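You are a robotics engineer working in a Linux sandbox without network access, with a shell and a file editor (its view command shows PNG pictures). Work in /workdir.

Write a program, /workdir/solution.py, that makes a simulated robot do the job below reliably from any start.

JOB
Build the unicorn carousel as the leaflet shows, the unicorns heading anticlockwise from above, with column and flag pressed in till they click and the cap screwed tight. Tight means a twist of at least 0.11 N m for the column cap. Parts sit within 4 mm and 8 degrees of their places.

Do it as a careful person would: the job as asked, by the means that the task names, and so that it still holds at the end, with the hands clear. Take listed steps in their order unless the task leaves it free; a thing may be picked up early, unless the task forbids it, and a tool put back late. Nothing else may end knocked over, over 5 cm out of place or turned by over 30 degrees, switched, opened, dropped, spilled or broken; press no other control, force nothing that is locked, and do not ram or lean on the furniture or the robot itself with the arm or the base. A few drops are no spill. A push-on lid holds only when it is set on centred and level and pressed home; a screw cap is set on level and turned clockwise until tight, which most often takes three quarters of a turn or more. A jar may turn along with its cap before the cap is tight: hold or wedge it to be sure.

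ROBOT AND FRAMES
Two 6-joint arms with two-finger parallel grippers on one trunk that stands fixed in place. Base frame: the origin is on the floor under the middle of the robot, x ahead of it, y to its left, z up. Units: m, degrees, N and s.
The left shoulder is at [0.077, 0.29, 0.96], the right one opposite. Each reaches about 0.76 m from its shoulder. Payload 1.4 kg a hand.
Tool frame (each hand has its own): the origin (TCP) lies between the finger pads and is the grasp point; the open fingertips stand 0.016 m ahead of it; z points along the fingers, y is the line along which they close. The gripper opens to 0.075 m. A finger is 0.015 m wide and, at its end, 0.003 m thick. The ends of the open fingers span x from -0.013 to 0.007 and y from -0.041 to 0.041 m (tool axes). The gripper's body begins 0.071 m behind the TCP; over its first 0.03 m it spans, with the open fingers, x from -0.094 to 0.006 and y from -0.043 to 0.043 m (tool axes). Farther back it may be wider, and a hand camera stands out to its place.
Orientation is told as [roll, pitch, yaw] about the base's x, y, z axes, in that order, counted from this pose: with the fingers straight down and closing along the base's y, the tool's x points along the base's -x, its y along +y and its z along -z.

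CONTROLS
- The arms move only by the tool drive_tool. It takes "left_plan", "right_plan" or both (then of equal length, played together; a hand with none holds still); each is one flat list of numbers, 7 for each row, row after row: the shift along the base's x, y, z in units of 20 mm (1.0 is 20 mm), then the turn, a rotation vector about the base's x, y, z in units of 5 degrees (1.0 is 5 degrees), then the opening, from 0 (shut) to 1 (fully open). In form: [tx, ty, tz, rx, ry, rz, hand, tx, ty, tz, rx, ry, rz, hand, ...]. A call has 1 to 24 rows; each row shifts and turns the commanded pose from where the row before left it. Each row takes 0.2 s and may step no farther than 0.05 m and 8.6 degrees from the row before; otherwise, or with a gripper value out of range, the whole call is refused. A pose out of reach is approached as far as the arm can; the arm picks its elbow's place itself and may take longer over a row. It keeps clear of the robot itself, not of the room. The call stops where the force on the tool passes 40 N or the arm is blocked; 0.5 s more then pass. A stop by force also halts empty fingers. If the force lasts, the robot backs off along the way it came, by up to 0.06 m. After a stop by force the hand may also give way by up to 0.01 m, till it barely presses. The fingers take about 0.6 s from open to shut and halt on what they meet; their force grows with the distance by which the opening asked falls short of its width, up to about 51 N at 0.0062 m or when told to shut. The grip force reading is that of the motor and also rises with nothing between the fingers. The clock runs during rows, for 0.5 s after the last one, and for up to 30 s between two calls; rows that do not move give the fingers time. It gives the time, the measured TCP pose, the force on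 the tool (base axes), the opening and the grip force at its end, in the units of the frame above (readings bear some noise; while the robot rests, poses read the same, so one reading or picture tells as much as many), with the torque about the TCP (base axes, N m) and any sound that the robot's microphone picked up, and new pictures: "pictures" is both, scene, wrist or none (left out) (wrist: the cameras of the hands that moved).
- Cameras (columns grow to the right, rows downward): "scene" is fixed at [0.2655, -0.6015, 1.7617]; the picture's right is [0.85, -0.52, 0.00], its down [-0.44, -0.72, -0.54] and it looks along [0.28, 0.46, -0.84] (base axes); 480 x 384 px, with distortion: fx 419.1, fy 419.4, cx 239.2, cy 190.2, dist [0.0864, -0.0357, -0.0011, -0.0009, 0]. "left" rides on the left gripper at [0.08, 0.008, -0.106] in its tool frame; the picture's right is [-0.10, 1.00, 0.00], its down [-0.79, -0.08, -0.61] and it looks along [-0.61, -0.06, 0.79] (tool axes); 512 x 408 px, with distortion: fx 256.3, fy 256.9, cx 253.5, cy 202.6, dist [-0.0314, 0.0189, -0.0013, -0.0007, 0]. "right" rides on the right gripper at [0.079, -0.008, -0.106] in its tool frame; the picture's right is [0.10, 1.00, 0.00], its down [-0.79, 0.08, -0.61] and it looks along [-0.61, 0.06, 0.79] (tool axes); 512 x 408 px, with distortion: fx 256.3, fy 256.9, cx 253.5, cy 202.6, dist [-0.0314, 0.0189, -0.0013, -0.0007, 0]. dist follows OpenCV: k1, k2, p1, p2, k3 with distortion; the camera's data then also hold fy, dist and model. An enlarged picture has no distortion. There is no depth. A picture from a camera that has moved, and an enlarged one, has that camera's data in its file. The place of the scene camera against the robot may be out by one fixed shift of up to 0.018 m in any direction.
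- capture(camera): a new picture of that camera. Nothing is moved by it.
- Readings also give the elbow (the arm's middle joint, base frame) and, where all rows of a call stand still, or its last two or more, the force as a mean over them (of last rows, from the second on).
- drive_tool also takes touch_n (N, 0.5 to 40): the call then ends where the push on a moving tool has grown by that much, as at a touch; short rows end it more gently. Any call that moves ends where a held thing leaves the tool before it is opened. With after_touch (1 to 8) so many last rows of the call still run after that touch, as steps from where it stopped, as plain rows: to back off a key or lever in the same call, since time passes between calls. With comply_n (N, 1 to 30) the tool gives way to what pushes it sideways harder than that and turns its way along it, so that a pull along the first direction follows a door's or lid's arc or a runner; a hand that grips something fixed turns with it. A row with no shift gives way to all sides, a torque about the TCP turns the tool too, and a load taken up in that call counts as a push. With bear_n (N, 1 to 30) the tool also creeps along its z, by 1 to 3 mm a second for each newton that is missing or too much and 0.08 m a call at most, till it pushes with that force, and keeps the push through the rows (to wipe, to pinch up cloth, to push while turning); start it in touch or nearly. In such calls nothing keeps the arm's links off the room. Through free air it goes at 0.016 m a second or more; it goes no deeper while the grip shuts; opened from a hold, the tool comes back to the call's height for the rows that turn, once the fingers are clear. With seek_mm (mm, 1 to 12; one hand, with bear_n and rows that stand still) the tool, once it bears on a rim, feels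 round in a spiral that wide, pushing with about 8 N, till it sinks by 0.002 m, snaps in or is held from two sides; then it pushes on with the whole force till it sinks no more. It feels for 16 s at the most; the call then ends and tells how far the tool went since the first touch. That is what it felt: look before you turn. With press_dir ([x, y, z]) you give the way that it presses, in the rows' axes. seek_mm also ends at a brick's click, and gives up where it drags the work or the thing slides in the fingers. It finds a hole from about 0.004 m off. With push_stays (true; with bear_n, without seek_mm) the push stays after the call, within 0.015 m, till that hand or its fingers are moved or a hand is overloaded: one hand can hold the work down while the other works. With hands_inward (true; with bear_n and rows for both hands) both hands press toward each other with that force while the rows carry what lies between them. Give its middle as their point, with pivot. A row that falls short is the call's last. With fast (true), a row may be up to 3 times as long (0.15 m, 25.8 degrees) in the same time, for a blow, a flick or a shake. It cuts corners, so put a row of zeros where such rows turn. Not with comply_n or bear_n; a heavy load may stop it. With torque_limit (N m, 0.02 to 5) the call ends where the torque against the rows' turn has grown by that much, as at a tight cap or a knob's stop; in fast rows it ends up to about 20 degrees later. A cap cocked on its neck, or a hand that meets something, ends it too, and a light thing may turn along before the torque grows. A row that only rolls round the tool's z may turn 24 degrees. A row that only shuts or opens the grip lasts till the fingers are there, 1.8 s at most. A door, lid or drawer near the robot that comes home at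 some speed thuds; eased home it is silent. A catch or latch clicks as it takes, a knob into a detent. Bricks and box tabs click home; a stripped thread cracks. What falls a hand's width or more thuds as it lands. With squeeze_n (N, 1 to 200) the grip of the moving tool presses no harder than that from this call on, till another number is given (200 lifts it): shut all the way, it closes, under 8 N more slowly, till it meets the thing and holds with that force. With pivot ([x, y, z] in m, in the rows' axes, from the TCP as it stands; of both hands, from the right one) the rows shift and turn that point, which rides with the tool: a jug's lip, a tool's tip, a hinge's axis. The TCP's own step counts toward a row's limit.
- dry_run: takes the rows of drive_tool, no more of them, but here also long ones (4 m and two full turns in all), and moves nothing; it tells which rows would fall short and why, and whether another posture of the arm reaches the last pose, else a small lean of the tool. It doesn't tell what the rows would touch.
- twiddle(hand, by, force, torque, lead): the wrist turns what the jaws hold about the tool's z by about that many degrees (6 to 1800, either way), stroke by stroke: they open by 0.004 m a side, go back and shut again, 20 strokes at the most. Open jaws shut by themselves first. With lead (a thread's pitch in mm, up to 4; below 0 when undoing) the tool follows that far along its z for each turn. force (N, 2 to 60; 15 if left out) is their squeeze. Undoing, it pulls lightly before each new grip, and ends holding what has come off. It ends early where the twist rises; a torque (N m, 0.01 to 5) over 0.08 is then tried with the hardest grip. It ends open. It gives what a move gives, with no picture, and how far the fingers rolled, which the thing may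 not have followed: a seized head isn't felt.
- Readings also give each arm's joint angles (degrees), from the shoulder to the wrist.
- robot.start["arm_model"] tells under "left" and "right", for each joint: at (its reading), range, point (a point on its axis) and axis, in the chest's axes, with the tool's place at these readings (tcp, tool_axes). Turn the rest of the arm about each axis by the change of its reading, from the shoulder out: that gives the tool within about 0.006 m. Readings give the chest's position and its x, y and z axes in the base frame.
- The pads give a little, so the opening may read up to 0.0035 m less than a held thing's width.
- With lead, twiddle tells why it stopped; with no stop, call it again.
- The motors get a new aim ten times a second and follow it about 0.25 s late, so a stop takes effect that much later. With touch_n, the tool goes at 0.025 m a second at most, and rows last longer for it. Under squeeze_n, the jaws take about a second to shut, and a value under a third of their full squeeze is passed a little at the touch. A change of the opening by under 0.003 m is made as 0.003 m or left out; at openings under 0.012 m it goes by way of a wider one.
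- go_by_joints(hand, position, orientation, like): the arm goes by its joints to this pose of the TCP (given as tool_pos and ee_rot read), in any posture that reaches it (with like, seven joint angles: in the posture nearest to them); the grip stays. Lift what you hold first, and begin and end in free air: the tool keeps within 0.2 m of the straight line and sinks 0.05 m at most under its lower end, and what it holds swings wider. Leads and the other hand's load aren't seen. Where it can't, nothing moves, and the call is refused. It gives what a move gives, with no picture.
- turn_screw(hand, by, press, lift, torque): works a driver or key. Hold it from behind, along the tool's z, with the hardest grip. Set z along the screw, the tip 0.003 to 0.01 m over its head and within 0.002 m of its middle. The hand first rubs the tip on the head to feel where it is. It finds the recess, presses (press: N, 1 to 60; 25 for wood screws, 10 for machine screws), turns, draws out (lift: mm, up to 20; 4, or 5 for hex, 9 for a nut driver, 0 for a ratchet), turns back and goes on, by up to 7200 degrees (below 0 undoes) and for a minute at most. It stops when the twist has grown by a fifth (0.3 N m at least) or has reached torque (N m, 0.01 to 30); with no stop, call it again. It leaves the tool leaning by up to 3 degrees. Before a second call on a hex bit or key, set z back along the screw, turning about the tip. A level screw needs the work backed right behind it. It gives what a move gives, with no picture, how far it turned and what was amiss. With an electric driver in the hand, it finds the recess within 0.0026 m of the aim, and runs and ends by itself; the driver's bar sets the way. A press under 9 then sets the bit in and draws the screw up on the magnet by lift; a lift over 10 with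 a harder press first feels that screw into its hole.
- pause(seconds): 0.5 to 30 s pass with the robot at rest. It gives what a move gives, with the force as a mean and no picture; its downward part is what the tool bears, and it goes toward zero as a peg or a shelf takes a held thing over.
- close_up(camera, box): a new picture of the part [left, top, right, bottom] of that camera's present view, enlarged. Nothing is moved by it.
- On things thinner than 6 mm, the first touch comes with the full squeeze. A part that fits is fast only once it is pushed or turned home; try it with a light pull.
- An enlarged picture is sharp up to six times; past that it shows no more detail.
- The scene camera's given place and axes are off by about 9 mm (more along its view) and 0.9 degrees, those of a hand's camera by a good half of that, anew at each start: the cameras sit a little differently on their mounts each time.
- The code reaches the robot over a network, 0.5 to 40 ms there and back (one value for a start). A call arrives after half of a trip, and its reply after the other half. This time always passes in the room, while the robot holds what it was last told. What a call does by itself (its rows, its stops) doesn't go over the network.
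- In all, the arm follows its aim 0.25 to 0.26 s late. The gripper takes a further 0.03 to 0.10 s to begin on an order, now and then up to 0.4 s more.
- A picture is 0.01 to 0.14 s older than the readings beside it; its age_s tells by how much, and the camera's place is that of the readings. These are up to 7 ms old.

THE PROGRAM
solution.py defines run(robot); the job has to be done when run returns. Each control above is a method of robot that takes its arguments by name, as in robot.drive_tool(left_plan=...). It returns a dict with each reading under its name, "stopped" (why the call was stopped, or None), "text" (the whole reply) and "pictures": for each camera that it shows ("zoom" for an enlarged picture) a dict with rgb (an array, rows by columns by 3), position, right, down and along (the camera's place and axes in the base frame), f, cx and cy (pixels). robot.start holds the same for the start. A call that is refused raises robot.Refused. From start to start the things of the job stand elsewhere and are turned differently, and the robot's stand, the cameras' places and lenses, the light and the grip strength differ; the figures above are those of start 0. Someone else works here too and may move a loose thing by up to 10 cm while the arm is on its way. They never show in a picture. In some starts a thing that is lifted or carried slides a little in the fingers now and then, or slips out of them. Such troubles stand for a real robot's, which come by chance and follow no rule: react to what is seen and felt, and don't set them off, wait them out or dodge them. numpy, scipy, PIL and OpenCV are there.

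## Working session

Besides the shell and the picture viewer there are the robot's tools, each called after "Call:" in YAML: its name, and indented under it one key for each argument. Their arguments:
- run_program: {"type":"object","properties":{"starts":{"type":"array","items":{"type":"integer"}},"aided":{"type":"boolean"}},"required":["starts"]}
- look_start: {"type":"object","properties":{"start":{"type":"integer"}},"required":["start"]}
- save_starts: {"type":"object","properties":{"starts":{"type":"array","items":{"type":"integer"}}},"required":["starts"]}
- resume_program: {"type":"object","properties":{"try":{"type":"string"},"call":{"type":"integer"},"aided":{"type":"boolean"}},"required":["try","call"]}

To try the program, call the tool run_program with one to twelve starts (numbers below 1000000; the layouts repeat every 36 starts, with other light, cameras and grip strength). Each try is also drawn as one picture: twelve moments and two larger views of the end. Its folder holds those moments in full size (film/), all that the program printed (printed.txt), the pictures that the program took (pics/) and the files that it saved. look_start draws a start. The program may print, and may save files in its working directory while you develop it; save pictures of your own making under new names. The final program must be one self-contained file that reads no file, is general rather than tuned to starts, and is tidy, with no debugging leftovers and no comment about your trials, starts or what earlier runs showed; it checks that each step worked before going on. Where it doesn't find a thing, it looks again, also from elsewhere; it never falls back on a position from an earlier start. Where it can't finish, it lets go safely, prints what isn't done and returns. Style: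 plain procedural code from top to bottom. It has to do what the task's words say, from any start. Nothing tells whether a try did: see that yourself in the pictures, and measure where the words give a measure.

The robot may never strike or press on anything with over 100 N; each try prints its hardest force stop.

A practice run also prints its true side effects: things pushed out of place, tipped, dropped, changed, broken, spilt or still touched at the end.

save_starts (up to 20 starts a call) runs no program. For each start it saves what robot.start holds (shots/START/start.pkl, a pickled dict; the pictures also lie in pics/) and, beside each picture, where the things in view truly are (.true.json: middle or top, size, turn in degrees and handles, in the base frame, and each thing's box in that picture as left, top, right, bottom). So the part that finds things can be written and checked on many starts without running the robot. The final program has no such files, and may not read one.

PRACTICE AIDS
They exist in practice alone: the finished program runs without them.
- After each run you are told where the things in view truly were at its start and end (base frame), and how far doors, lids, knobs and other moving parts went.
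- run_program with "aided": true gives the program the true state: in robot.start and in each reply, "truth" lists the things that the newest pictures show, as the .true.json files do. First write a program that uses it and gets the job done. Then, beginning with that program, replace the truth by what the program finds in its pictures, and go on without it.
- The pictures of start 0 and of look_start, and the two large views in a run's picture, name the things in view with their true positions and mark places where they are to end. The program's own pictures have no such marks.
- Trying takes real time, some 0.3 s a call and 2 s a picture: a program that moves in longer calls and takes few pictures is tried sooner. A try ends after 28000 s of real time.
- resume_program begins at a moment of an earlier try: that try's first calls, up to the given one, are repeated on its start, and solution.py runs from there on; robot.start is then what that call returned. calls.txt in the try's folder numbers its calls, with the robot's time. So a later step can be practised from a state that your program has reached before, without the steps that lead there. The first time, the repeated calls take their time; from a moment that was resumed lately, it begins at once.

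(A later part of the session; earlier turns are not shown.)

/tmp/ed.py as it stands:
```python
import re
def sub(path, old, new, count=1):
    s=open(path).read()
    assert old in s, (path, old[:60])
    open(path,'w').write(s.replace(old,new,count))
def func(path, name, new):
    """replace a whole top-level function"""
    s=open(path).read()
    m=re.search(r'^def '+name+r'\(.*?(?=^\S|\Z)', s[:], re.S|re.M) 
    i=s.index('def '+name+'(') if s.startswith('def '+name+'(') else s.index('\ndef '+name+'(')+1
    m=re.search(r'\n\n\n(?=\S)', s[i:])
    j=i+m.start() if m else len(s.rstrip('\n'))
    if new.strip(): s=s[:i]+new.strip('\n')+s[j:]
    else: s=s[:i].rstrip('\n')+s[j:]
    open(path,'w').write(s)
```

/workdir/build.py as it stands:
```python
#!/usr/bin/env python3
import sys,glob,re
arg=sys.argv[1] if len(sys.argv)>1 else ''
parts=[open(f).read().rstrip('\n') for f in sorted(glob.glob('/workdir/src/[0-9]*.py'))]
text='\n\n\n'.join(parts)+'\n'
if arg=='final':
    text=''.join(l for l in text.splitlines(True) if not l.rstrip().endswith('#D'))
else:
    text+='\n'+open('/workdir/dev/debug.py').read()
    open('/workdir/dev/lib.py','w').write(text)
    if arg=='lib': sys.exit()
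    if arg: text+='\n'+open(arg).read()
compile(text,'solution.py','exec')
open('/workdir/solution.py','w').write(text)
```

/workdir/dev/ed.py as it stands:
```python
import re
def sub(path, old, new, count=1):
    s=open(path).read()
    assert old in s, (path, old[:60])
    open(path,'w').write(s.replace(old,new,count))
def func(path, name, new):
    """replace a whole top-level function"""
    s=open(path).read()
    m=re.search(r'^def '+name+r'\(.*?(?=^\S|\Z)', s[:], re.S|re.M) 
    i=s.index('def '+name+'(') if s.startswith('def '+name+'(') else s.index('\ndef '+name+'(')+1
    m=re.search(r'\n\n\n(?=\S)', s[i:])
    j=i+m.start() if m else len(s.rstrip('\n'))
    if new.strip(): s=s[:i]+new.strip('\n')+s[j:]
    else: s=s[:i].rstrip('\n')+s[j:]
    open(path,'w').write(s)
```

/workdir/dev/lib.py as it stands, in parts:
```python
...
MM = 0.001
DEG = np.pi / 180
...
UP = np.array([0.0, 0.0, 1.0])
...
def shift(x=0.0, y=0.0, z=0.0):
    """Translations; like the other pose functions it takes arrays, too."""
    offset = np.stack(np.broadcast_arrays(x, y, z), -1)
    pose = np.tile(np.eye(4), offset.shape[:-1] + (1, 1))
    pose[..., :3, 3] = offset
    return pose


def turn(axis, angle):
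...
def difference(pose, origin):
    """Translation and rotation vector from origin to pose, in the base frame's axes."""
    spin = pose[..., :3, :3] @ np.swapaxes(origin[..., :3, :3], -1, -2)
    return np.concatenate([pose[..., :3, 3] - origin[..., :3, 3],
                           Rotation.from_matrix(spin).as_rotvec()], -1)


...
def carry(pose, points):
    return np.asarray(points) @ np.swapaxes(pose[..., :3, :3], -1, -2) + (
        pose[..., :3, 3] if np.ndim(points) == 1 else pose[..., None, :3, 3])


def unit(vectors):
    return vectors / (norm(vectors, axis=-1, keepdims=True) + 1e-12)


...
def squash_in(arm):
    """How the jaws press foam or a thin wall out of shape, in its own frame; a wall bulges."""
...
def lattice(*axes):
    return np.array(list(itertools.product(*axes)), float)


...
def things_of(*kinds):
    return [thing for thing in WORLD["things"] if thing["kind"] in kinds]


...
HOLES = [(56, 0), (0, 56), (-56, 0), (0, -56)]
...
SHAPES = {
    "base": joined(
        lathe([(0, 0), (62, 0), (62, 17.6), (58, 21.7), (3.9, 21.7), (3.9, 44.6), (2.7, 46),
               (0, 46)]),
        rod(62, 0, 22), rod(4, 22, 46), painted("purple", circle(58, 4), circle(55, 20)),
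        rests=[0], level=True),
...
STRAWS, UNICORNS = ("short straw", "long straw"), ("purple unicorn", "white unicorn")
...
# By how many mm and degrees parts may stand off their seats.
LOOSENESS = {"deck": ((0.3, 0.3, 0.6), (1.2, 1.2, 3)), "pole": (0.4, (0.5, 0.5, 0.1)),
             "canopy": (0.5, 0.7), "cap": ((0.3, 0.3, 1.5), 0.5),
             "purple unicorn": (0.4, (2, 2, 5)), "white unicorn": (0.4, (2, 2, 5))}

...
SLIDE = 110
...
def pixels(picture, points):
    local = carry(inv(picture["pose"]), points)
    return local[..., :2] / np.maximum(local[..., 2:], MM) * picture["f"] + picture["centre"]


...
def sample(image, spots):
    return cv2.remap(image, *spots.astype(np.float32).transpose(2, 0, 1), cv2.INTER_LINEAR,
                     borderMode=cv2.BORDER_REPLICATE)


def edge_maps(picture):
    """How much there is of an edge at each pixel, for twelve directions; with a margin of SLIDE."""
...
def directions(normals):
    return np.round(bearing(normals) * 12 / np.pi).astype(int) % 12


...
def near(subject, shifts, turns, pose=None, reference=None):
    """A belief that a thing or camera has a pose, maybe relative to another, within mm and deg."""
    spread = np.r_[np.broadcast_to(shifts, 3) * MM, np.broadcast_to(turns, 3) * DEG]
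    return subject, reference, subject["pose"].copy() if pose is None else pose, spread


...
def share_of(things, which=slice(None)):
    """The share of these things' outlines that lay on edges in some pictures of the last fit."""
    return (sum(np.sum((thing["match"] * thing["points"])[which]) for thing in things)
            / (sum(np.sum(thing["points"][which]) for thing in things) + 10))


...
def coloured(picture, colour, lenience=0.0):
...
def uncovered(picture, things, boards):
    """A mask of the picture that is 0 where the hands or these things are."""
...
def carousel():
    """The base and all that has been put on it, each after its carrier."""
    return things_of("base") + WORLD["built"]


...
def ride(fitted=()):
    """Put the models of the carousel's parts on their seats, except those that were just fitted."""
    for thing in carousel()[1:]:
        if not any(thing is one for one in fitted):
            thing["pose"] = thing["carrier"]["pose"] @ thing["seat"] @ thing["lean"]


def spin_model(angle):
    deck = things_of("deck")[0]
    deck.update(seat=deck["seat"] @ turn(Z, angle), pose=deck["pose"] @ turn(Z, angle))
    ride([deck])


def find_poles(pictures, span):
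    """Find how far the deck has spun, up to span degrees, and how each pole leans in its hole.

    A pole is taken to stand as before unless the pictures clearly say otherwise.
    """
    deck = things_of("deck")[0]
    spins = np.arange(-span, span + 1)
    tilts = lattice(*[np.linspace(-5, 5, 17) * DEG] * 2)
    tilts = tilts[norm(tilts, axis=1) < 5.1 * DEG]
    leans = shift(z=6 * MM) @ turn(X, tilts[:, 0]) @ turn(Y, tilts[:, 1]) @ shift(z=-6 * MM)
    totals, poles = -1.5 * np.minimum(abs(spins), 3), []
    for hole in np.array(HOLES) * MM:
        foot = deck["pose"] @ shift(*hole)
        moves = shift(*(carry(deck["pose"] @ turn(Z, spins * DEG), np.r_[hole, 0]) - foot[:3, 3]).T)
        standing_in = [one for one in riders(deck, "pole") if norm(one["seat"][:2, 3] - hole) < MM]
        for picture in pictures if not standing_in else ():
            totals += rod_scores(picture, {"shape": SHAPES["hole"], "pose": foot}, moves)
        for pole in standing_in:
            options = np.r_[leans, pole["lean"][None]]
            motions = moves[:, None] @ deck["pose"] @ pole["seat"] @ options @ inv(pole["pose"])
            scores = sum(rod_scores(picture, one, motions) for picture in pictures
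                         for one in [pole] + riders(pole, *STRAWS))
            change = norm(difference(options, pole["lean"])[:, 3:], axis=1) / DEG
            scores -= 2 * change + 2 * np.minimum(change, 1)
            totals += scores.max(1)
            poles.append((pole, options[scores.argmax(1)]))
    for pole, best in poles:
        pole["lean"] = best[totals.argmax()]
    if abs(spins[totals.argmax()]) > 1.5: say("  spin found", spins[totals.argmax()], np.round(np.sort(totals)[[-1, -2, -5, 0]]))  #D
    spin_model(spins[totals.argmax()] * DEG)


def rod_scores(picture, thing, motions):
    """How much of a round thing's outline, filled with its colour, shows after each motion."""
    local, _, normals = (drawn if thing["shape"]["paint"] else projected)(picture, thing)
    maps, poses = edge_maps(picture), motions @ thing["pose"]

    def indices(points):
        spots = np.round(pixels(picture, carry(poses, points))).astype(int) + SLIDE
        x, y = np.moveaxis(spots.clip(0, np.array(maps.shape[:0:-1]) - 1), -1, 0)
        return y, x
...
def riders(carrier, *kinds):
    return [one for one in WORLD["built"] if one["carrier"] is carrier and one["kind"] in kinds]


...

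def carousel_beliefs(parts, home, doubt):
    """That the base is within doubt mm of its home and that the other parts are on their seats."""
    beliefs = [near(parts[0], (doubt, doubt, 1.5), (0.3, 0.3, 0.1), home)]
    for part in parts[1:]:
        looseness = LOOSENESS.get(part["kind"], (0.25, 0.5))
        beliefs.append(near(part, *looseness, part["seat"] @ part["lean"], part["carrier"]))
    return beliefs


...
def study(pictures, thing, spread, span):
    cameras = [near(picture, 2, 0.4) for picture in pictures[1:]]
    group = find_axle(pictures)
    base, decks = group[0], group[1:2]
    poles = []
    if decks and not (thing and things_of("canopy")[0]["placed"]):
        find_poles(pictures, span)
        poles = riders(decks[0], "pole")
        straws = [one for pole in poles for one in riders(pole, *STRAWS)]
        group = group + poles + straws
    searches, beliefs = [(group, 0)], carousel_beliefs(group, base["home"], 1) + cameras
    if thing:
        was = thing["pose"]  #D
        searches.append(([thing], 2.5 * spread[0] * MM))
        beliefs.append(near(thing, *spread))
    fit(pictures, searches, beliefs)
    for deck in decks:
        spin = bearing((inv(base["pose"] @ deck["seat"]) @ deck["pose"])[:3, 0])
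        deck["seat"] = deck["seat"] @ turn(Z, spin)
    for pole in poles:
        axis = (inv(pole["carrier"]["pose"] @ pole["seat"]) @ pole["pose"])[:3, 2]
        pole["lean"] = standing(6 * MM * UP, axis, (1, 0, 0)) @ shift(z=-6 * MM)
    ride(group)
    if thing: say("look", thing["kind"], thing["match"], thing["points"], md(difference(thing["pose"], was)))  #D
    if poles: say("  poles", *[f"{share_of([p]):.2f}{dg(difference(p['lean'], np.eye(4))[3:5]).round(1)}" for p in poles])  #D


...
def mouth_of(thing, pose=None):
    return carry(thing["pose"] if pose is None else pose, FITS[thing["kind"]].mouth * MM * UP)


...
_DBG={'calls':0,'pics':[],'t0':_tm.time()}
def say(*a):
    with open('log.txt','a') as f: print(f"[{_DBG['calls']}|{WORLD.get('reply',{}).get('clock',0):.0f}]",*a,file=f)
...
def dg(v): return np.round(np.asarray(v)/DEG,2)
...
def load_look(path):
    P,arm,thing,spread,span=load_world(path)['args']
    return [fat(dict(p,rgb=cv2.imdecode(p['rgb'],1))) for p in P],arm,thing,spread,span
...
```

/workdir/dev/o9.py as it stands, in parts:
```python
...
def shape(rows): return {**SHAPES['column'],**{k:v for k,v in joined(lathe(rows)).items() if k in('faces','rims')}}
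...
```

View /tmp/a.png

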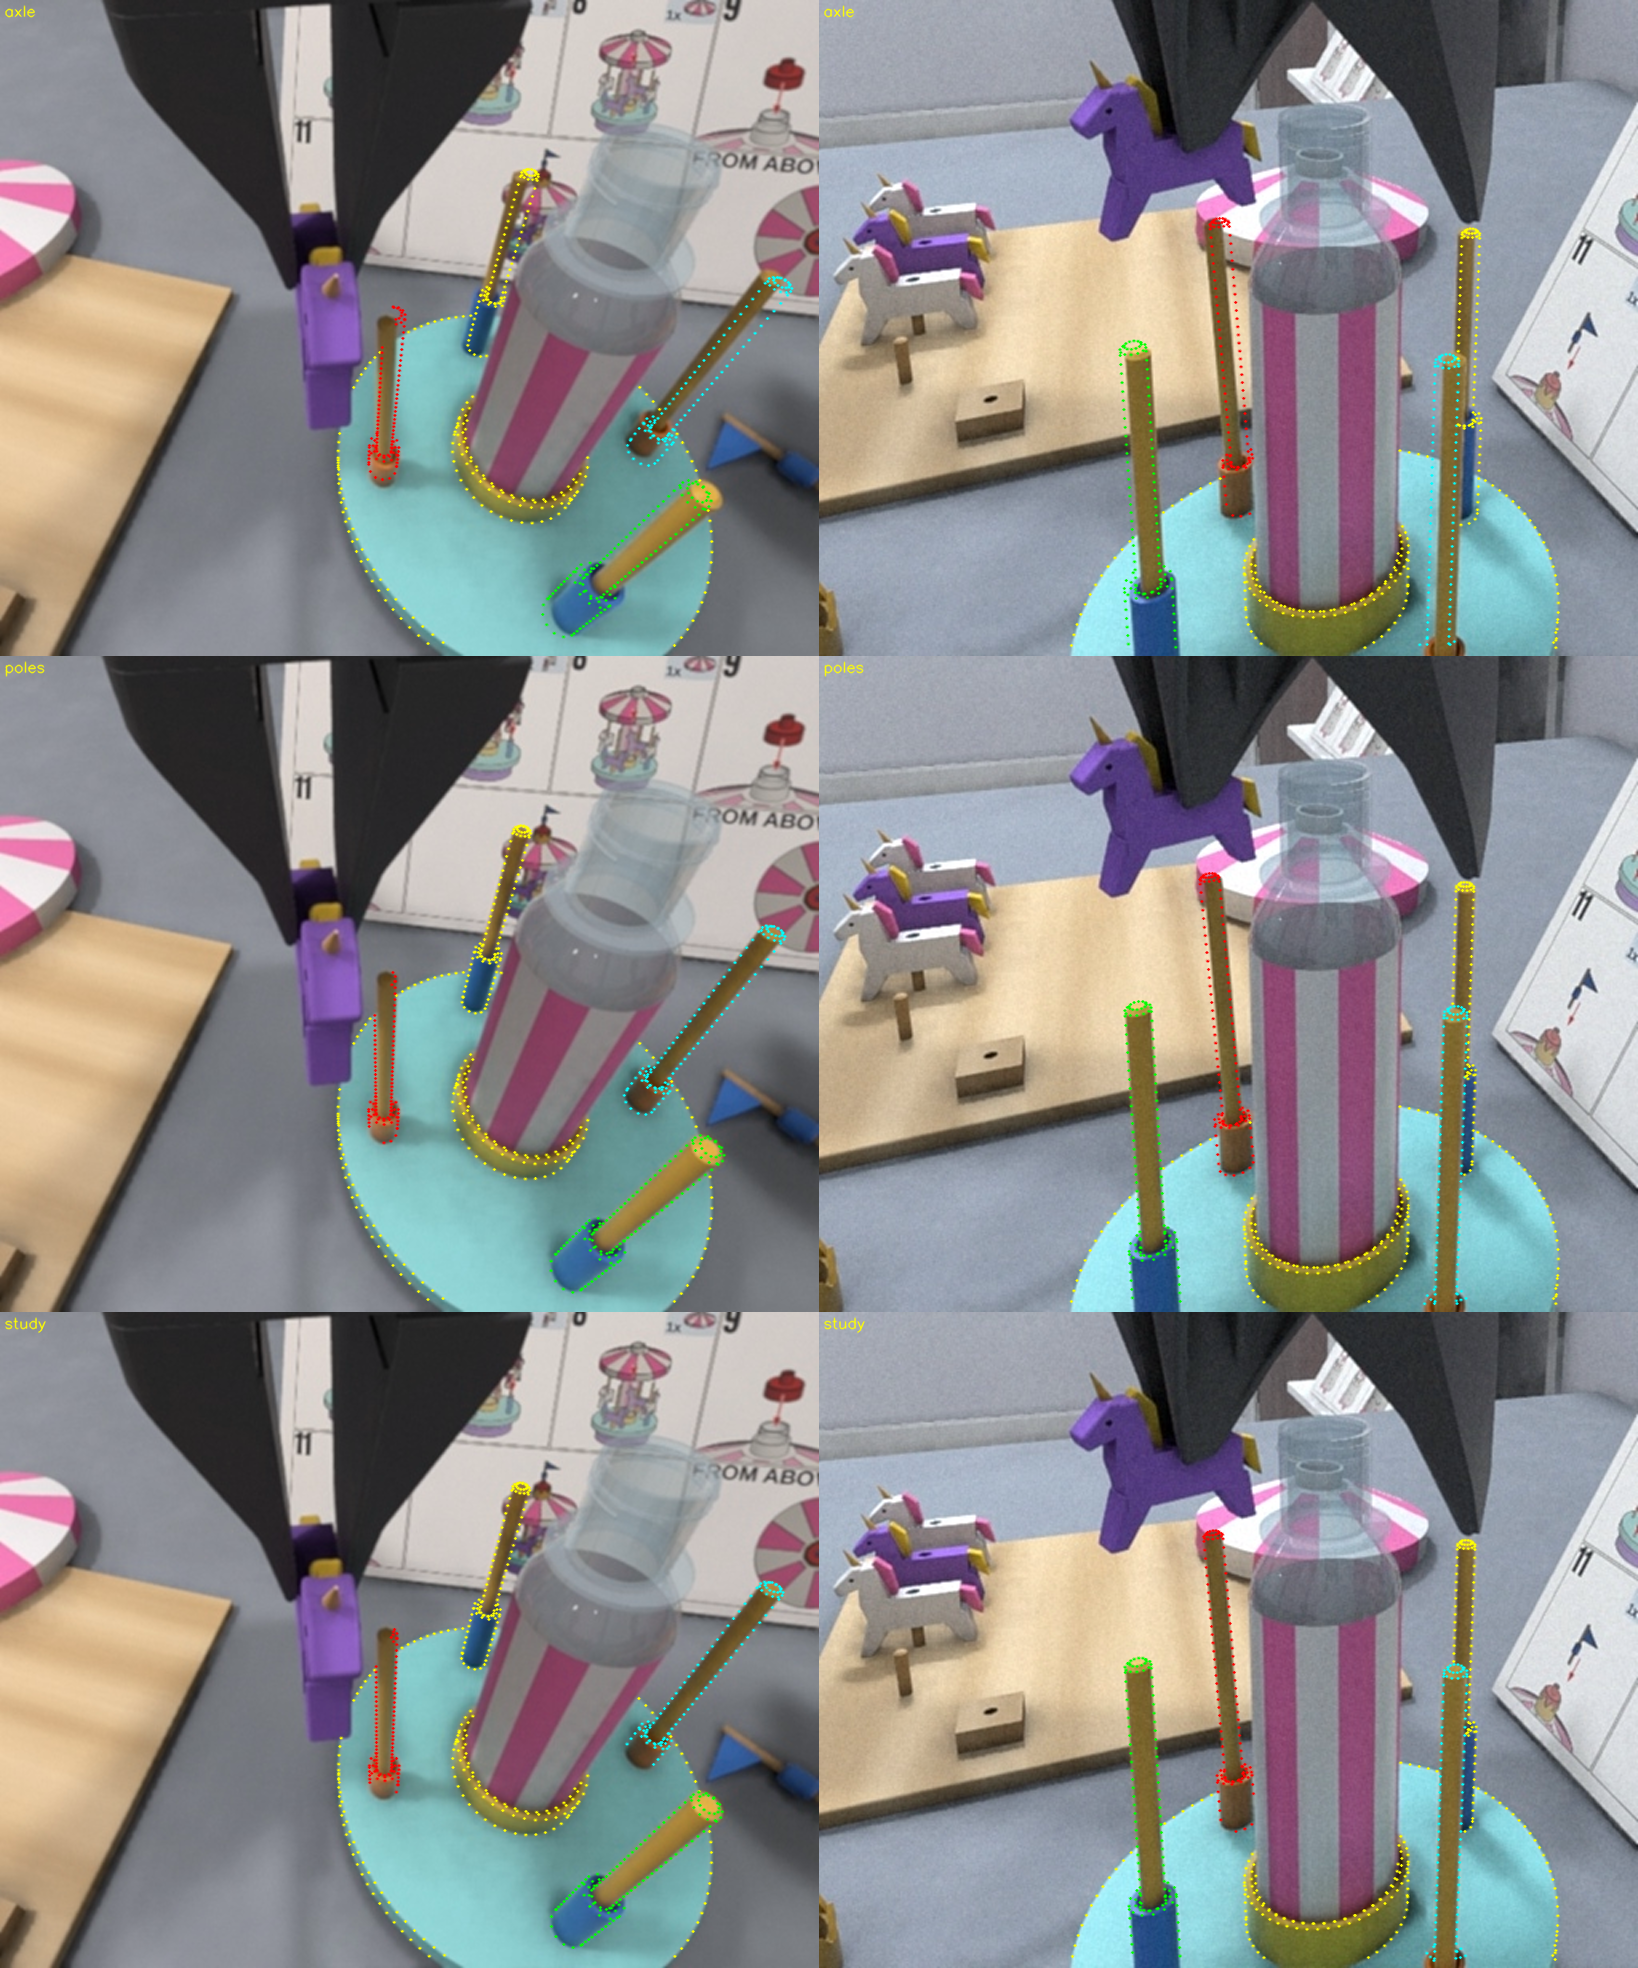

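```bash
cd /workdir && cp -r src /tmp/src071 && python3 - <<'E'
import sys;sys.path.insert(0,'dev')
from ed import *
p='src/80_handling.py'
func(p,'find_poles','''def find_poles(pictures, span):
    """Find how far the deck has spun, up to span degrees, and how each pole leans in its hole.

    A pole is taken to stand as before unless the pictures clearly say otherwise.
    """
    deck = things_of("deck")[0]
    spins = np.arange(-span, span + 1)
    tilts = lattice(*[np.linspace(-5, 5, 17) * DEG] * 2)
    tilts = tilts[norm(tilts, axis=1) < 5.1 * DEG]
    leans = shift(z=6 * MM) @ turn(X, tilts[:, 0]) @ turn(Y, tilts[:, 1]) @ shift(z=-6 * MM)
    totals, poles = -1.5 * np.minimum(abs(spins), 3), []
    for hole in np.array(HOLES) * MM:
        foot = deck["pose"] @ shift(*hole)
        moves = shift(*(carry(deck["pose"] @ turn(Z, spins * DEG), np.r_[hole, 0]) - foot[:3, 3]).T)
        standing_in = [one for one in riders(deck, "pole") if norm(one["seat"][:2, 3] - hole) < MM]
        for picture in pictures if not standing_in else ():
            totals += rod_scores(picture, {"shape": SHAPES["hole"], "pose": foot}, moves)
        for pole in standing_in:
            options = np.r_[leans, pole["lean"][None]]
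            motions = moves[:, None] @ deck["pose"] @ pole["seat"] @ options @ inv(pole["pose"])
            scores = sum(stem_scores(picture, one, motions) for picture in pictures
                         for one in [pole] + riders(pole, *STRAWS))
            change = norm(difference(options, pole["lean"])[:, 3:], axis=1) / DEG
            scores -= 1.5 * change + 2 * np.minimum(change, 1)
            totals += scores.max(1)
            poles.append((pole, options[scores.argmax(1)]))
    for pole, best in poles:
        pole["lean"] = best[totals.argmax()]
    if abs(spins[totals.argmax()]) > 1.5: say("  spin found", spins[totals.argmax()], np.round(np.sort(totals)[[-1, -2, -5, 0]]))  #D
    spin_model(spins[totals.argmax()] * DEG)


def stem_scores(picture, thing, motions):
    """How many mm of a standing pole or straw show after each motion, less those that do not.

    Where something may hide it, nothing counts against it.
    """
    (*_, half, radius), eye = thing["shape"]["solids"][0], picture["pose"][:3, 3]
    distance = norm((thing["pose"][:3, 3] - eye)[:2])
    veils = [one for one in carousel()[3:] if one is not thing and one is not thing["carrier"]
             and norm((one["pose"][:3, 3] - eye)[:2]) < distance + 0.015]
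    free = np.pad(uncovered(picture, veils + picture["loads"], False), SLIDE)
    colour = np.pad(np.float32(coloured(picture, thing["shape"]["paint"][-1][0], 0.1)), SLIDE)
    ends = carry((motions @ thing["pose"]).reshape(-1, 4, 4), np.outer([0, 2 * half], UP))
    spots, scales = pixels(picture, ends) + SLIDE, picture["f"] / norm(ends - eye, axis=2)
    way = spots[:, 1] - spots[:, 0]
    normals = unit(way) @ [[0, 1], [-1, 0]]
    parts = (np.arange(int(half / 0.0012)) + 0.5) / int(half / 0.0012)

    def along(image, side):
        first, last = (spots + side * radius * scales[..., None] * normals[:, None]).swapaxes(0, 1)
        return sample(image, first[:, None] + parts[:, None] * (last - first)[:, None])

    edges = edge_maps(picture)[directions(normals.mean(0))]
    gains = ((along(colour, -0.5) + along(colour, 0.5))
             * (0.5 + along(edges, -1) + along(edges, 1)) / 4 - 0.4)
    gains = np.where(along(free, 0), gains, gains.clip(0)).mean(1)
    return (gains * norm(way, axis=1) / scales.mean(1) / MM).reshape(motions.shape[:-2])
''')
sub(p,'''def carousel_beliefs(parts, home, doubt):
    """That the base is within doubt mm of its home and that the other parts are on their seats."""
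    beliefs = [near(parts[0], (doubt, doubt, 1.5), (0.3, 0.3, 0.1), home)]
    for part in parts[1:]:
        looseness = LOOSENESS.get(part["kind"], (0.25, 0.5))
''','''def carousel_beliefs(parts, home, doubt, spin=0.02):
    """That the base is within doubt mm of its home and that the other parts are on their seats."""
    beliefs = [near(parts[0], (doubt, doubt, 1.5), (0.3, 0.3, 0.1), home)]
    for part in parts[1:]:
        looseness = (((0.3, 0.3, 0.6), (1.2, 1.2, spin)) if part["kind"] == "deck"
                     else LOOSENESS.get(part["kind"], (0.25, 0.5)))
''')
sub(p,'carousel_beliefs(group, base["home"], 1) + cameras','carousel_beliefs(group, base["home"], 1, 3) + cameras')
sub('src/45_parts.py','''LOOSENESS = {"deck": ((0.3, 0.3, 0.6), (1.2, 1.2, 3)), "pole": (0.4, (0.5, 0.5, 0.1)),
             "canopy": (0.5, 0.7), "cap": ((0.3, 0.3, 1.5), 0.5),
''','''LOOSENESS = {"pole": (0.4, (0.5, 0.5, 0.1)), "canopy": (0.5, 0.7), "cap": ((0.3, 0.3, 1.5), 0.5),
''')
E
grep -n "carousel_beliefs\|LOOSENESS" src/*; ./build.py lib
cat > dev/p2.py <<'E'
# sequential replay of looks: carries the leans from one look to the next, as a run would
import sys,os,glob,time
from lib import *
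from lib import _DBG
import lib
_DBG['draw']=0;_DBG['looks']=0;lib.say=lambda *a:None
r,a,b=sys.argv[1].split(':');prev={};prevlog={}
for f in sorted(glob.glob(f'/workdir/runs/{r}/looks/*.pkl')):
    n=int(f[-8:-4])
    if not int(a)<=n<=int(b): continue
    P,arm,thing,spread,span=load_look(f)
    if spread=='grip' or thing is None: continue
    deck=things_of('deck')[0];poles=riders(deck,'pole')
    if not poles or things_of('canopy')[0]['placed']: continue
    if spread=='on': spread,span=(2,4),9
    else:
        for p in P: p['loads']=[thing]
        thing['squash']=squash_in(arm) if arm['held'] else np.eye(4)
    old=[dg(difference(p['lean'],np.eye(4))[3:5]) for p in poles]
    for k,p in enumerate(poles):
        if k in prev: p['lean']=prev[k]
    ride();t=time.time()
    try: study(P,thing,spread,span)
    except Trouble as e: print(n,e);continue
    new=[dg(difference(p['lean'],np.eye(4))[3:5]) for p in poles]
    print(n,thing['kind'][:8],f'{time.time()-t:.1f}s',*[f"{share_of([p]):.2f}[{v[0]:4.1f} {v[1]:4.1f}]"+('*' if k in prev and norm(v-dg(difference(prev[k],np.eye(4))[3:5]))>1.2 else ' ') for k,(p,v) in enumerate(zip(poles,new))])
    for k,p in enumerate(poles): prev[k]=p['lean']
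E
./py p2.py 071_start46:620:680; ./py p2.py 071_start51:690:822
```

```text
src/45_parts.py:168:LOOSENESS = {"pole": (0.4, (0.5, 0.5, 0.1)), "canopy": (0.5, 0.7), "cap": ((0.3, 0.3, 1.5), 0.5),
src/80_handling.py:307:def carousel_beliefs(parts, home, doubt, spin=0.02):
src/80_handling.py:312:                     else LOOSENESS.get(part["kind"], (0.25, 0.5)))
src/80_handling.py:333:            carousel_beliefs(axle, home, max(doubt / 2 - 1, 3)))
src/80_handling.py:335:            carousel_beliefs(axle, home, max(doubt / 4 - 1, 1))
src/80_handling.py:406:    searches, beliefs = [(group, 0)], carousel_beliefs(group, base["home"], 1, 3) + cameras
620 short st 0.9s 0.84[-0.1  0.1]  0.91[ 0.7 -1.4]  0.81[ 2.6  1.2]  0.78[ 0.4  0.2] 
623 short st 0.9s 0.84[-0.1  0.1]  0.92[ 0.0 -0.1]* 0.82[ 2.6  1.2]  0.75[ 0.3  0.2] 
627 short st 0.8s 0.84[-0.1 -0.0]  0.84[ 0.0  0.3]  0.82[ 2.6  1.1]  0.78[ 0.7 -0.1] 
640 purple u 1.2s 0.83[-0.2 -0.1]  0.81[-0.0  0.2]  0.75[ 2.1  1.3]  0.80[ 0.4  0.1] 
643 purple u 0.9s 0.88[-0.1  0.1]  0.83[ 0.1  0.2]  0.81[ 2.6  1.1]  0.81[ 0.2  0.1] 
648 purple u 0.9s 0.86[-0.1 -0.0]  0.83[-0.0  0.3]  0.81[ 2.6  1.0]  0.82[ 0.4  0.2] 
653 purple u 0.9s 0.86[-0.1 -0.1]  0.82[-0.1  0.3]  0.80[ 2.5  1.2]  0.73[ 0.3  0.3] 
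660 purple u 0.9s 0.86[-0.1 -0.1]  0.84[-0.0  0.3]  0.80[ 2.1  1.5]  0.75[ 0.3  0.3] 
663 purple u 0.9s 0.87[-0.1 -0.1]  0.83[-0.0  0.3]  0.78[ 2.1  1.4]  0.73[ 0.3  0.2] 
666 purple u 0.9s 0.88[-0.1 -0.0]  0.85[-0.0  0.3]  0.81[ 2.1  1.4]  0.74[ 0.4  0.2] 
669 purple u 0.9s 0.89[-0.1 -0.1]  0.83[-0.1  0.4]  0.79[ 2.3  1.6]  0.75[ 0.3  0.3] 
672 purple u 0.9s 0.89[-0.2 -0.8]  0.85[-0.9  0.2]  0.69[ 1.5  0.3]* 0.71[ 0.7  0.8] 
676 purple u 0.9s 0.87[-0.2 -0.9]  0.80[-1.4  0.1]  0.76[ 2.0  2.1]* 0.76[ 0.7  0.7] 
680 purple u 1.0s 0.87[-0.1 -1.3]  0.85[-2.1  0.1]  0.79[ 2.0  3.2]  0.78[ 0.7  1.4] 
692 purple u 0.9s 0.87[-0.1  0.4]  0.81[ 0.4 -0.3]  0.80[-0.0 -0.3]  0.76[-0.1  0.1] 
696 purple u 0.9s 0.86[-0.1  0.5]  0.80[ 0.2 -0.2]  0.78[-0.1 -0.3]  0.77[-0.0  0.1] 
699 purple u 0.9s 0.85[-0.2  0.4]  0.77[ 0.1 -0.3]  0.81[-0.1 -0.4]  0.81[ 0.0  0.2] 
702 purple u 0.9s 0.86[-0.2  0.3]  0.73[-0.1  0.2]  0.81[-0.0 -0.4]  0.69[ 0.1  0.2] 
706 purple u 0.9s 0.87[-0.1  0.3]  0.80[-0.2  0.3]  0.78[-0.0 -0.3]  0.76[ 0.0  0.1] 
731 purple u 1.1s 0.77[-0.4  0.1]  0.85[-0.4  0.6]  0.82[ 0.2  0.2]  0.79[-0.1 -0.2] 
734 purple u 0.9s 0.80[-0.3  0.2]  0.84[-0.4  0.7]  0.88[ 0.2  0.3]  0.78[-0.3 -0.1] 
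741 purple u 0.9s 0.77[-1.2  0.7]  0.90[-0.6  0.7]  0.78[ 0.2  0.3]  0.78[-0.3 -0.3] 
744 purple u 1.2s 0.82[-2.7  0.0]* 0.90[-2.0  1.1]* 0.71[-0.5  1.9]* 0.78[-0.1 -0.9] 
747 purple u 0.9s 0.81[-0.6  0.4]* 0.90[-0.2  0.6]* 0.79[ 0.2  0.1]* 0.83[-0.3 -0.5] 
750 purple u 0.9s 0.79[-0.3  0.3]  0.83[-0.2  0.6]  0.84[ 0.1  0.2]  0.80[-0.1 -0.3] 
754 purple u 0.9s 0.78[ 0.5 -0.2]  0.90[-0.3  0.6]  0.84[ 0.3  0.2]  0.77[-0.2 -0.5] 
757 purple u 1.4s 0.78[-2.2  0.0]* 0.88[-1.6  0.5]* 0.73[-0.1  2.7]* 0.80[-0.1 -1.1] 
760 purple u 0.9s 0.78[-1.3  0.9]* 0.86[-0.1  0.6]* 0.77[ 0.2  0.1]* 0.79[-0.2 -0.6] 
763 purple u 0.8s 0.80[-0.5  0.5]  0.87[ 0.0  0.6]  0.86[ 0.1  0.2]  0.77[-0.2 -0.4] 
768 purple u 0.8s 0.80[-1.1  0.6]  0.90[-0.2  0.4]  0.82[ 0.2  0.1]  0.78[-0.1 -0.4] 
771 purple u 0.9s 0.78[-0.7  0.5]  0.90[-0.1  0.6]  0.81[ 0.2  0.2]  0.80[-0.1 -0.4] 
774 purple u 0.9s 0.78[-1.3 -0.2]  0.90[-1.0  0.6]  0.81[-0.0  0.7]  0.80[-0.2 -0.6] 
777 purple u 0.9s 0.75[-0.6  0.4]  0.90[-0.1  0.6]  0.81[ 0.2  0.2]  0.80[-0.2 -0.3] 
780 purple u 0.9s 0.86[-0.1  0.1]  0.85[-0.0  0.7]  0.80[ 0.1  0.1]  0.80[-0.2 -0.2] 
784 purple u 0.9s 0.78[-0.1  0.0]  0.90[-0.2  0.6]  0.81[ 0.2  0.1]  0.78[-0.2 -0.3] 
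787 purple u 0.9s 0.77[-0.2 -0.2]  0.90[-0.3  0.5]  0.78[ 0.1  0.1]  0.80[-0.2 -0.5] 
790 purple u 0.9s 0.78[-0.1 -0.6]  0.90[-0.4  0.5]  0.82[ 0.1  0.1]  0.81[-0.2 -0.5] 
793 purple u 0.9s 0.74[-0.5  0.5]* 0.91[-0.3  0.6]  0.81[ 0.3  0.3]  0.80[-0.1 -0.5] 
796 purple u 0.9s 0.82[-0.1  0.3]  0.82[-0.3  0.6]  0.80[ 0.2  0.3]  0.76[-0.2 -0.5] 
802 purple u 0.9s 0.77[-0.1  0.3]  0.88[-0.5  0.6]  0.76[ 0.0  0.0]  0.77[-0.2 -0.6] 
808 purple u 0.9s 0.75[-0.1  0.3]  0.88[-0.3  0.5]  0.75[-0.0 -0.1]  0.78[-0.2 -0.4] 
813 purple u 0.9s 0.78[ 0.1  0.0]  0.87[-0.3  0.4]  0.75[-0.1 -0.1]  0.81[-0.1 -0.5] 
816 purple u 0.9s 0.79[-0.1  0.4]  0.86[-0.5  0.4]  0.77[-0.3 -0.1]  0.79[-0.1 -0.5] 
819 purple u 0.9s 0.75[-0.2  0.3]  0.87[-0.6  0.4]  0.77[-0.2 -0.1]  0.80[-0.1 -0.7] 
822 purple u 1.6s 0.79[ 1.7  1.2]* 0.81[-2.8  1.0]* 0.79[-0.4  2.2]* 0.80[-0.0 -0.9] 
```

```bash
cd /workdir && sed -i 's/LOOSENESS = {"pole": (0.4, (0.5, 0.5, 0.1))/LOOSENESS = {"pole": (0.4, (0.2, 0.2, 0.1))/' src/45_parts.py && ./build.py lib && (./py p2.py 071_start51:731:822 | cut -c1-38 > /tmp/o1 & ./py p2.py 071_start47:560:1100 > /tmp/o2; wait); paste - - - < /tmp/o1; cat /tmp/o2 | sed 's/  */ /g'
```

```text
731 purple u 1.5s 0.77[-0.6  0.0]  0.8	734 purple u 1.4s 0.80[-0.5  0.0]  0.8	741 purple u 1.3s 0.78[-0.5 -0.0]  0.9
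744 purple u 1.5s 0.80[-2.5 -0.6]* 0.8	747 purple u 1.3s 0.81[-0.7  0.5]* 0.8	750 purple u 1.6s 0.79[-0.5  0.5]  0.8
754 purple u 1.7s 0.78[-0.7  0.5]  0.9	757 purple u 1.7s 0.82[-2.0 -0.1]* 0.8	760 purple u 1.3s 0.81[ 0.6 -0.6]* 0.8
763 purple u 1.1s 0.81[ 0.5 -0.1]  0.8	768 purple u 1.2s 0.81[-0.0 -0.0]  0.8	771 purple u 1.1s 0.80[-0.0 -0.0]  0.9
774 purple u 1.3s 0.78[-0.7 -0.7]  0.9	777 purple u 1.4s 0.77[-0.7  0.5]* 0.9	780 purple u 1.6s 0.79[-0.5  0.5]  0.8
784 purple u 1.3s 0.80[-1.2  0.6]  0.9	787 purple u 1.5s 0.79[-1.3  0.5]  0.9	790 purple u 1.3s 0.76[-1.2 -0.0]  0.9
793 purple u 1.4s 0.73[-0.6  0.6]  0.9	796 purple u 1.7s 0.70[-1.2  1.1]  0.8	802 purple u 1.3s 0.78[-1.3  1.2]  0.8
808 purple u 1.5s 0.78[-1.3  1.1]  0.8	813 purple u 1.0s 0.78[-1.3  1.1]  0.8	816 purple u 1.0s 0.79[-1.3  1.2]  0.8
819 purple u 1.0s 0.74[-1.3  1.2]  0.8	822 purple u 2.2s 0.80[-0.7  3.7]* 0.7	
569 long str 1.0s 0.86[ 2.7 -2.7] 0.80[-1.1 0.8] 0.84[ 3.7 -3.1] 0.88[ 0.2 -0.1] 
575 long str 0.8s 0.83[ 2.8 -2.9] 0.73[-1.0 0.9] 0.91[ 3.7 -3.2] 0.87[ 0.1 -0.1] 
578 long str 0.7s 0.84[ 2.5 -3.8] 0.76[-0.9 0.8] 0.91[ 3.5 -3.3] 0.89[ 0.1 -0.0] 
581 long str 0.8s 0.81[ 2.5 -3.9] 0.76[-0.8 0.9] 0.90[-1.2 -0.6]* 0.88[ 0.0 0.1] 
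585 long str 0.7s 0.87[ 3.3 -2.8]* 0.76[-1.0 0.8] 0.91[-0.4 -0.5] 0.87[ 0.1 0.0] 
589 long str 0.7s 0.88[ 3.5 -2.9] 0.71[-0.4 1.0] 0.91[-0.6 0.7] 0.89[ 0.0 0.0] 
593 long str 0.7s 0.83[ 3.4 -2.9] 0.74[-1.0 1.7] 0.87[ 0.6 -0.5]* 0.89[-0.0 -0.0] 
604 short st 1.5s 0.91[ 3.2 -3.2] 0.79[-0.0 -0.1]* 0.74[ 0.0 -0.6] 0.77[ 0.1 -0.5] 
609 short st 1.1s 0.92[ 3.2 -3.2] 0.86[ 0.0 -0.1] 0.68[ 0.0 -0.6] 0.78[ 0.1 -0.4] 
612 short st 1.0s 0.91[ 2.8 -3.8] 0.84[-0.0 -0.2] 0.75[ 0.1 -0.5] 0.80[ 0.1 -0.4] 
615 short st 1.2s 0.84[ 0.1 0.0]* 0.85[-0.0 -0.1] 0.78[ 0.1 -0.4] 0.72[ 0.3 -0.4] 
619 short st 1.0s 0.83[-0.0 -0.0] 0.78[-0.0 -0.1] 0.76[ 0.1 -0.6] 0.76[ 0.1 -0.5] 
633 short st 1.6s 0.84[ 0.1 -0.1] 0.85[-0.1 -0.0] 0.72[-0.0 -1.1] 0.86[-0.0 -0.4] 
641 short st 1.0s 0.77[-3.2 -0.0]* 0.85[-0.1 -2.5]* 0.38[-2.4 -1.8]* 0.87[-3.2 0.6]*
648 short st 1.2s 0.81[-3.2 0.0] 0.85[-0.2 -0.8]* 0.27[-2.3 -1.7] 0.86[-0.8 0.6]*
654 short st 1.2s 0.79[-2.6 0.1] 0.84[-0.4 0.1] 0.69[-0.9 -1.3]* 0.87[-0.6 0.6] 
660 short st 1.1s 0.82[-2.7 0.1] 0.86[-0.3 0.2] 0.61[-0.7 -1.3] 0.86[-0.6 0.6] 
667 short st 1.2s 0.82[-2.7 0.1] 0.83[-0.2 0.2] 0.62[-0.9 -1.3] 0.87[-0.6 0.6] 
670 short st 1.0s 0.81[-2.6 0.1] 0.85[-0.2 0.2] 0.66[-1.0 -1.3] 0.86[-2.5 -0.0]*
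673 short st 1.3s 0.81[-2.7 0.1] 0.86[ 0.4 -0.0] 0.72[-0.8 -1.3] 0.83[-2.0 0.7] 
680 short st 1.0s 0.83[-2.6 0.1] 0.80[ 0.4 -0.0] 0.76[-0.8 -1.2] 0.86[-2.1 0.6] 
687 short st 1.0s 0.84[-2.6 0.1] 0.86[ 0.2 0.0] 0.59[-0.4 -0.6] 0.87[-2.1 0.6] 
692 short st 1.2s 0.83[-2.6 0.2] 0.85[ 0.1 0.1] 0.77[-0.3 -0.7] 0.87[-2.1 0.6] 
695 short st 1.0s 0.82[-2.6 0.2] 0.86[ 0.1 0.1] 0.64[-0.5 -0.7] 0.86[-2.1 0.6] 
698 short st 1.0s 0.76[-2.6 0.3] 0.85[-0.5 0.1] 0.60[-0.2 -1.8] 0.84[-2.1 0.6] 
702 short st 1.0s 0.83[-2.6 0.4] 0.85[-0.4 0.2] 0.72[-0.3 -1.7] 0.84[-2.5 0.6] 
706 short st 1.2s 0.86[-2.5 0.5] 0.84[-0.9 0.6] 0.67[-0.1 -1.8] 0.87[-2.5 0.6] 
712 short st 1.0s 0.81[-2.4 0.5] 0.83[-0.5 0.5] 0.69[-0.1 -1.7] 0.75[-2.7 0.5] 
719 short st 1.1s 0.77[-2.4 0.7] 0.81[ 0.1 0.1] 0.72[-0.0 -0.5] 0.83[-3.1 -3.2]*Traceback (most recent call last):
  File "/workdir/dev/p2.py", line 23, in <module>
    try: study(P,thing,spread,span)
         ~~~~~^^^^^^^^^^^^^^^^^^^^^
  File "/workdir/dev/lib.py", line 2445, in study
    searches.append(([thing], 2.5 * spread[0] * MM))
                              ~~~~^~~~~~~~~~~
TypeError: can't multiply sequence by non-int of type 'float'
```

```bash
cd /workdir && cat > dev/p3.py <<'E'
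# stability of pole leans over looks without contact
import sys,os,glob,time,re
from lib import *
from lib import _DBG
import lib
_DBG['draw']=0;_DBG['looks']=0;lib.say=lambda *a:None
for a in sys.argv[2:]: exec(a,lib.__dict__)
D=[];S=[];J=[]
for spec in sys.argv[1].split(','):
    r,a,b=spec.split(':');prev={};last=0;touch=0
    ev=[(int(m[1]),m[2]) for m in re.finditer(r'^\[(\d+)\|\d+\] (plunge|lower|stroke|thread|ON|take)',open(f'/workdir/runs/{r}/log.txt').read(),re.M)]
    for f in sorted(glob.glob(f'/workdir/runs/{r}/looks/*.pkl')):
        n=int(f[-8:-4])
        if not int(a)<=n<=int(b): continue
        P,arm,thing,spread,span=load_look(f)
        if isinstance(spread,str) or thing is None or not arm['held']: continue
        deck=things_of('deck')[0];poles=riders(deck,'pole')
        for p in P: p['loads']=[thing]
        thing['squash']=squash_in(arm)
        for k,p in enumerate(poles):
            if k in prev: p['lean']=prev[k]
        ride()
        try: study(P,thing,spread,span)
        except Trouble as e: continue
        was=touch;touch=any(last<=c<=n for c,k in ev if k!='thread' or c<n);last=n
        if not touch and not was and prev:
            k=int(np.argmin([norm((p['pose'][:3,3]-mouth_of(thing))[:2]) for p in poles]))
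            d=norm(difference(poles[k]['lean'],prev[k])[3:5])/DEG
            D.append(d);S.append(share_of([poles[k]]))
            if d>.6: J.append(f'{r[9:]}:{n}:{d:.1f}')
        for k,p in enumerate(poles): prev[k]=p['lean']
print(sys.argv[2:],len(D),np.percentile(D,[50,75,90,100]).round(2),np.mean(D).round(3),'share',np.mean(S).round(3),np.percentile(S,10).round(2),*J)
E
python3 - <<'E'
import sys;sys.path.insert(0,'/workdir/dev')
from ed import *
p='/workdir/src/80_handling.py'
sub(p,"scores -= 1.5 * change + 2 * np.minimum(change, 1)","scores -= PA * change + PB * np.minimum(2 * change, 1)")
sub(p,"""    edges = edge_maps(picture)[directions(normals.mean(0))]
""","""    edges = cv2.dilate(edge_maps(picture)[directions(normals.mean(0))], np.ones((PD, PD)))
""")
sub(p,"along(colour, -0.5) + along(colour, 0.5)","along(colour, -PC) + along(colour, PC)")
sub(p,"ROUGH = ","PA, PB, PC, PD = 1.5, 2, 0.5, 1\nROUGH = ")
E
./build.py lib; grep -hE "PUT (.*unicorn|canopy)" runs/071_start{38,47,50}/log.txt | cut -c1-40 | tr '\n' ' '
SET=071_start46:640:666,071_start51:640:819,071_start38:600:712,071_start50:640:800
(./py p3.py $SET 'LOOSENESS["pole"]=(.4,(.5,.5,.1))' & ./py p3.py $SET 'PB=6;PC=.35;PD=3'; wait);(./py p3.py $SET 'PB=6;PC=.35;PD=3;LOOSENESS["pole"]=(.4,(.35,.35,.1))' & ./py p3.py $SET 'PB=10;PC=.35;PD=3'; wait)
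```

```text
[561|1248] PUT white unicorn real 917 [597|1331] PUT purple unicorn real 995 [633|1409] PUT purple unicorn real 1065 [677|1521] PUT white unicorn real 1166 [759|1805] PUT purple unicorn real 1336 [792|1882] PUT white unicorn real 1411 [821|1954] PUT white unicorn real 1492 [871|2075] PUT purple unicorn real 1616 [916|2175] PUT canopy real 1709 [774|1635] PUT white unicorn real 1277 [808|1714] PUT purple unicorn real 1359 [846|1794] PUT purple unicorn real 1443 [894|1908] PUT white unicorn real 1555 [940|2019] PUT canopy real 1676 ['LOOSENESS["pole"]=(.4,(.5,.5,.1))'] 26 [0.25 0.36 0.95 1.7 ] 0.374 share 0.808 0.77 46:653:1.1 51:741:1.0 51:754:0.9 51:768:1.7 51:780:0.7
['PB=6;PC=.35;PD=3'] 26 [0.05 0.16 0.2  1.45] 0.159 share 0.807 0.78 51:780:1.4 51:808:0.7
['PB=6;PC=.35;PD=3;LOOSENESS["pole"]=(.4,(.35,.35,.1))'] 26 [0.08 0.2  0.29 0.59] 0.145 share 0.808 0.77
['PB=10;PC=.35;PD=3'] 26 [0.04 0.12 0.18 0.29] 0.077 share 0.807 0.77
```

```bash
cd /workdir && python3 - <<'E'
import sys;sys.path.insert(0,'/workdir/dev')
from ed import *
p='/workdir/dev/p3.py'
sub(p,"D=[];S=[];J=[]","D=[];S=[];J=[];A=[];B=[]")
sub(p,"        was=touch;","""        k=int(np.argmin([norm((p['pose'][:3,3]-mouth_of(thing))[:2]) for p in poles]));A.append(share_of([poles[k]]))
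        if A[-1]<.62: B.append(f'{r[9:]}:{n}:{A[-1]:.2f}')
        was=touch;""")
sub(p,"round(2),*J)","round(2),*J,'| all',len(A),np.mean(A).round(3),*B)")
E
SET=071_start46:480:680,071_start47:540:710,071_start47:759:916,071_start50:774:940
(./py p3.py $SET 'PB=10;PC=.35;PD=3' & ./py p3.py $SET 'PB=6;PC=.35;PD=3;LOOSENESS["pole"]=(.4,(.35,.35,.1))'; wait)
```

```text
['PB=10;PC=.35;PD=3'] 22 [0.05 0.06 0.12 2.06] 0.174 share 0.841 0.8 47:648:2.1 50:830:0.8 | all 117 0.832
['PB=6;PC=.35;PD=3;LOOSENESS["pole"]=(.4,(.35,.35,.1))'] 22 [0.08 0.15 0.31 2.21] 0.207 share 0.842 0.8 47:648:2.2 | all 117 0.836
```

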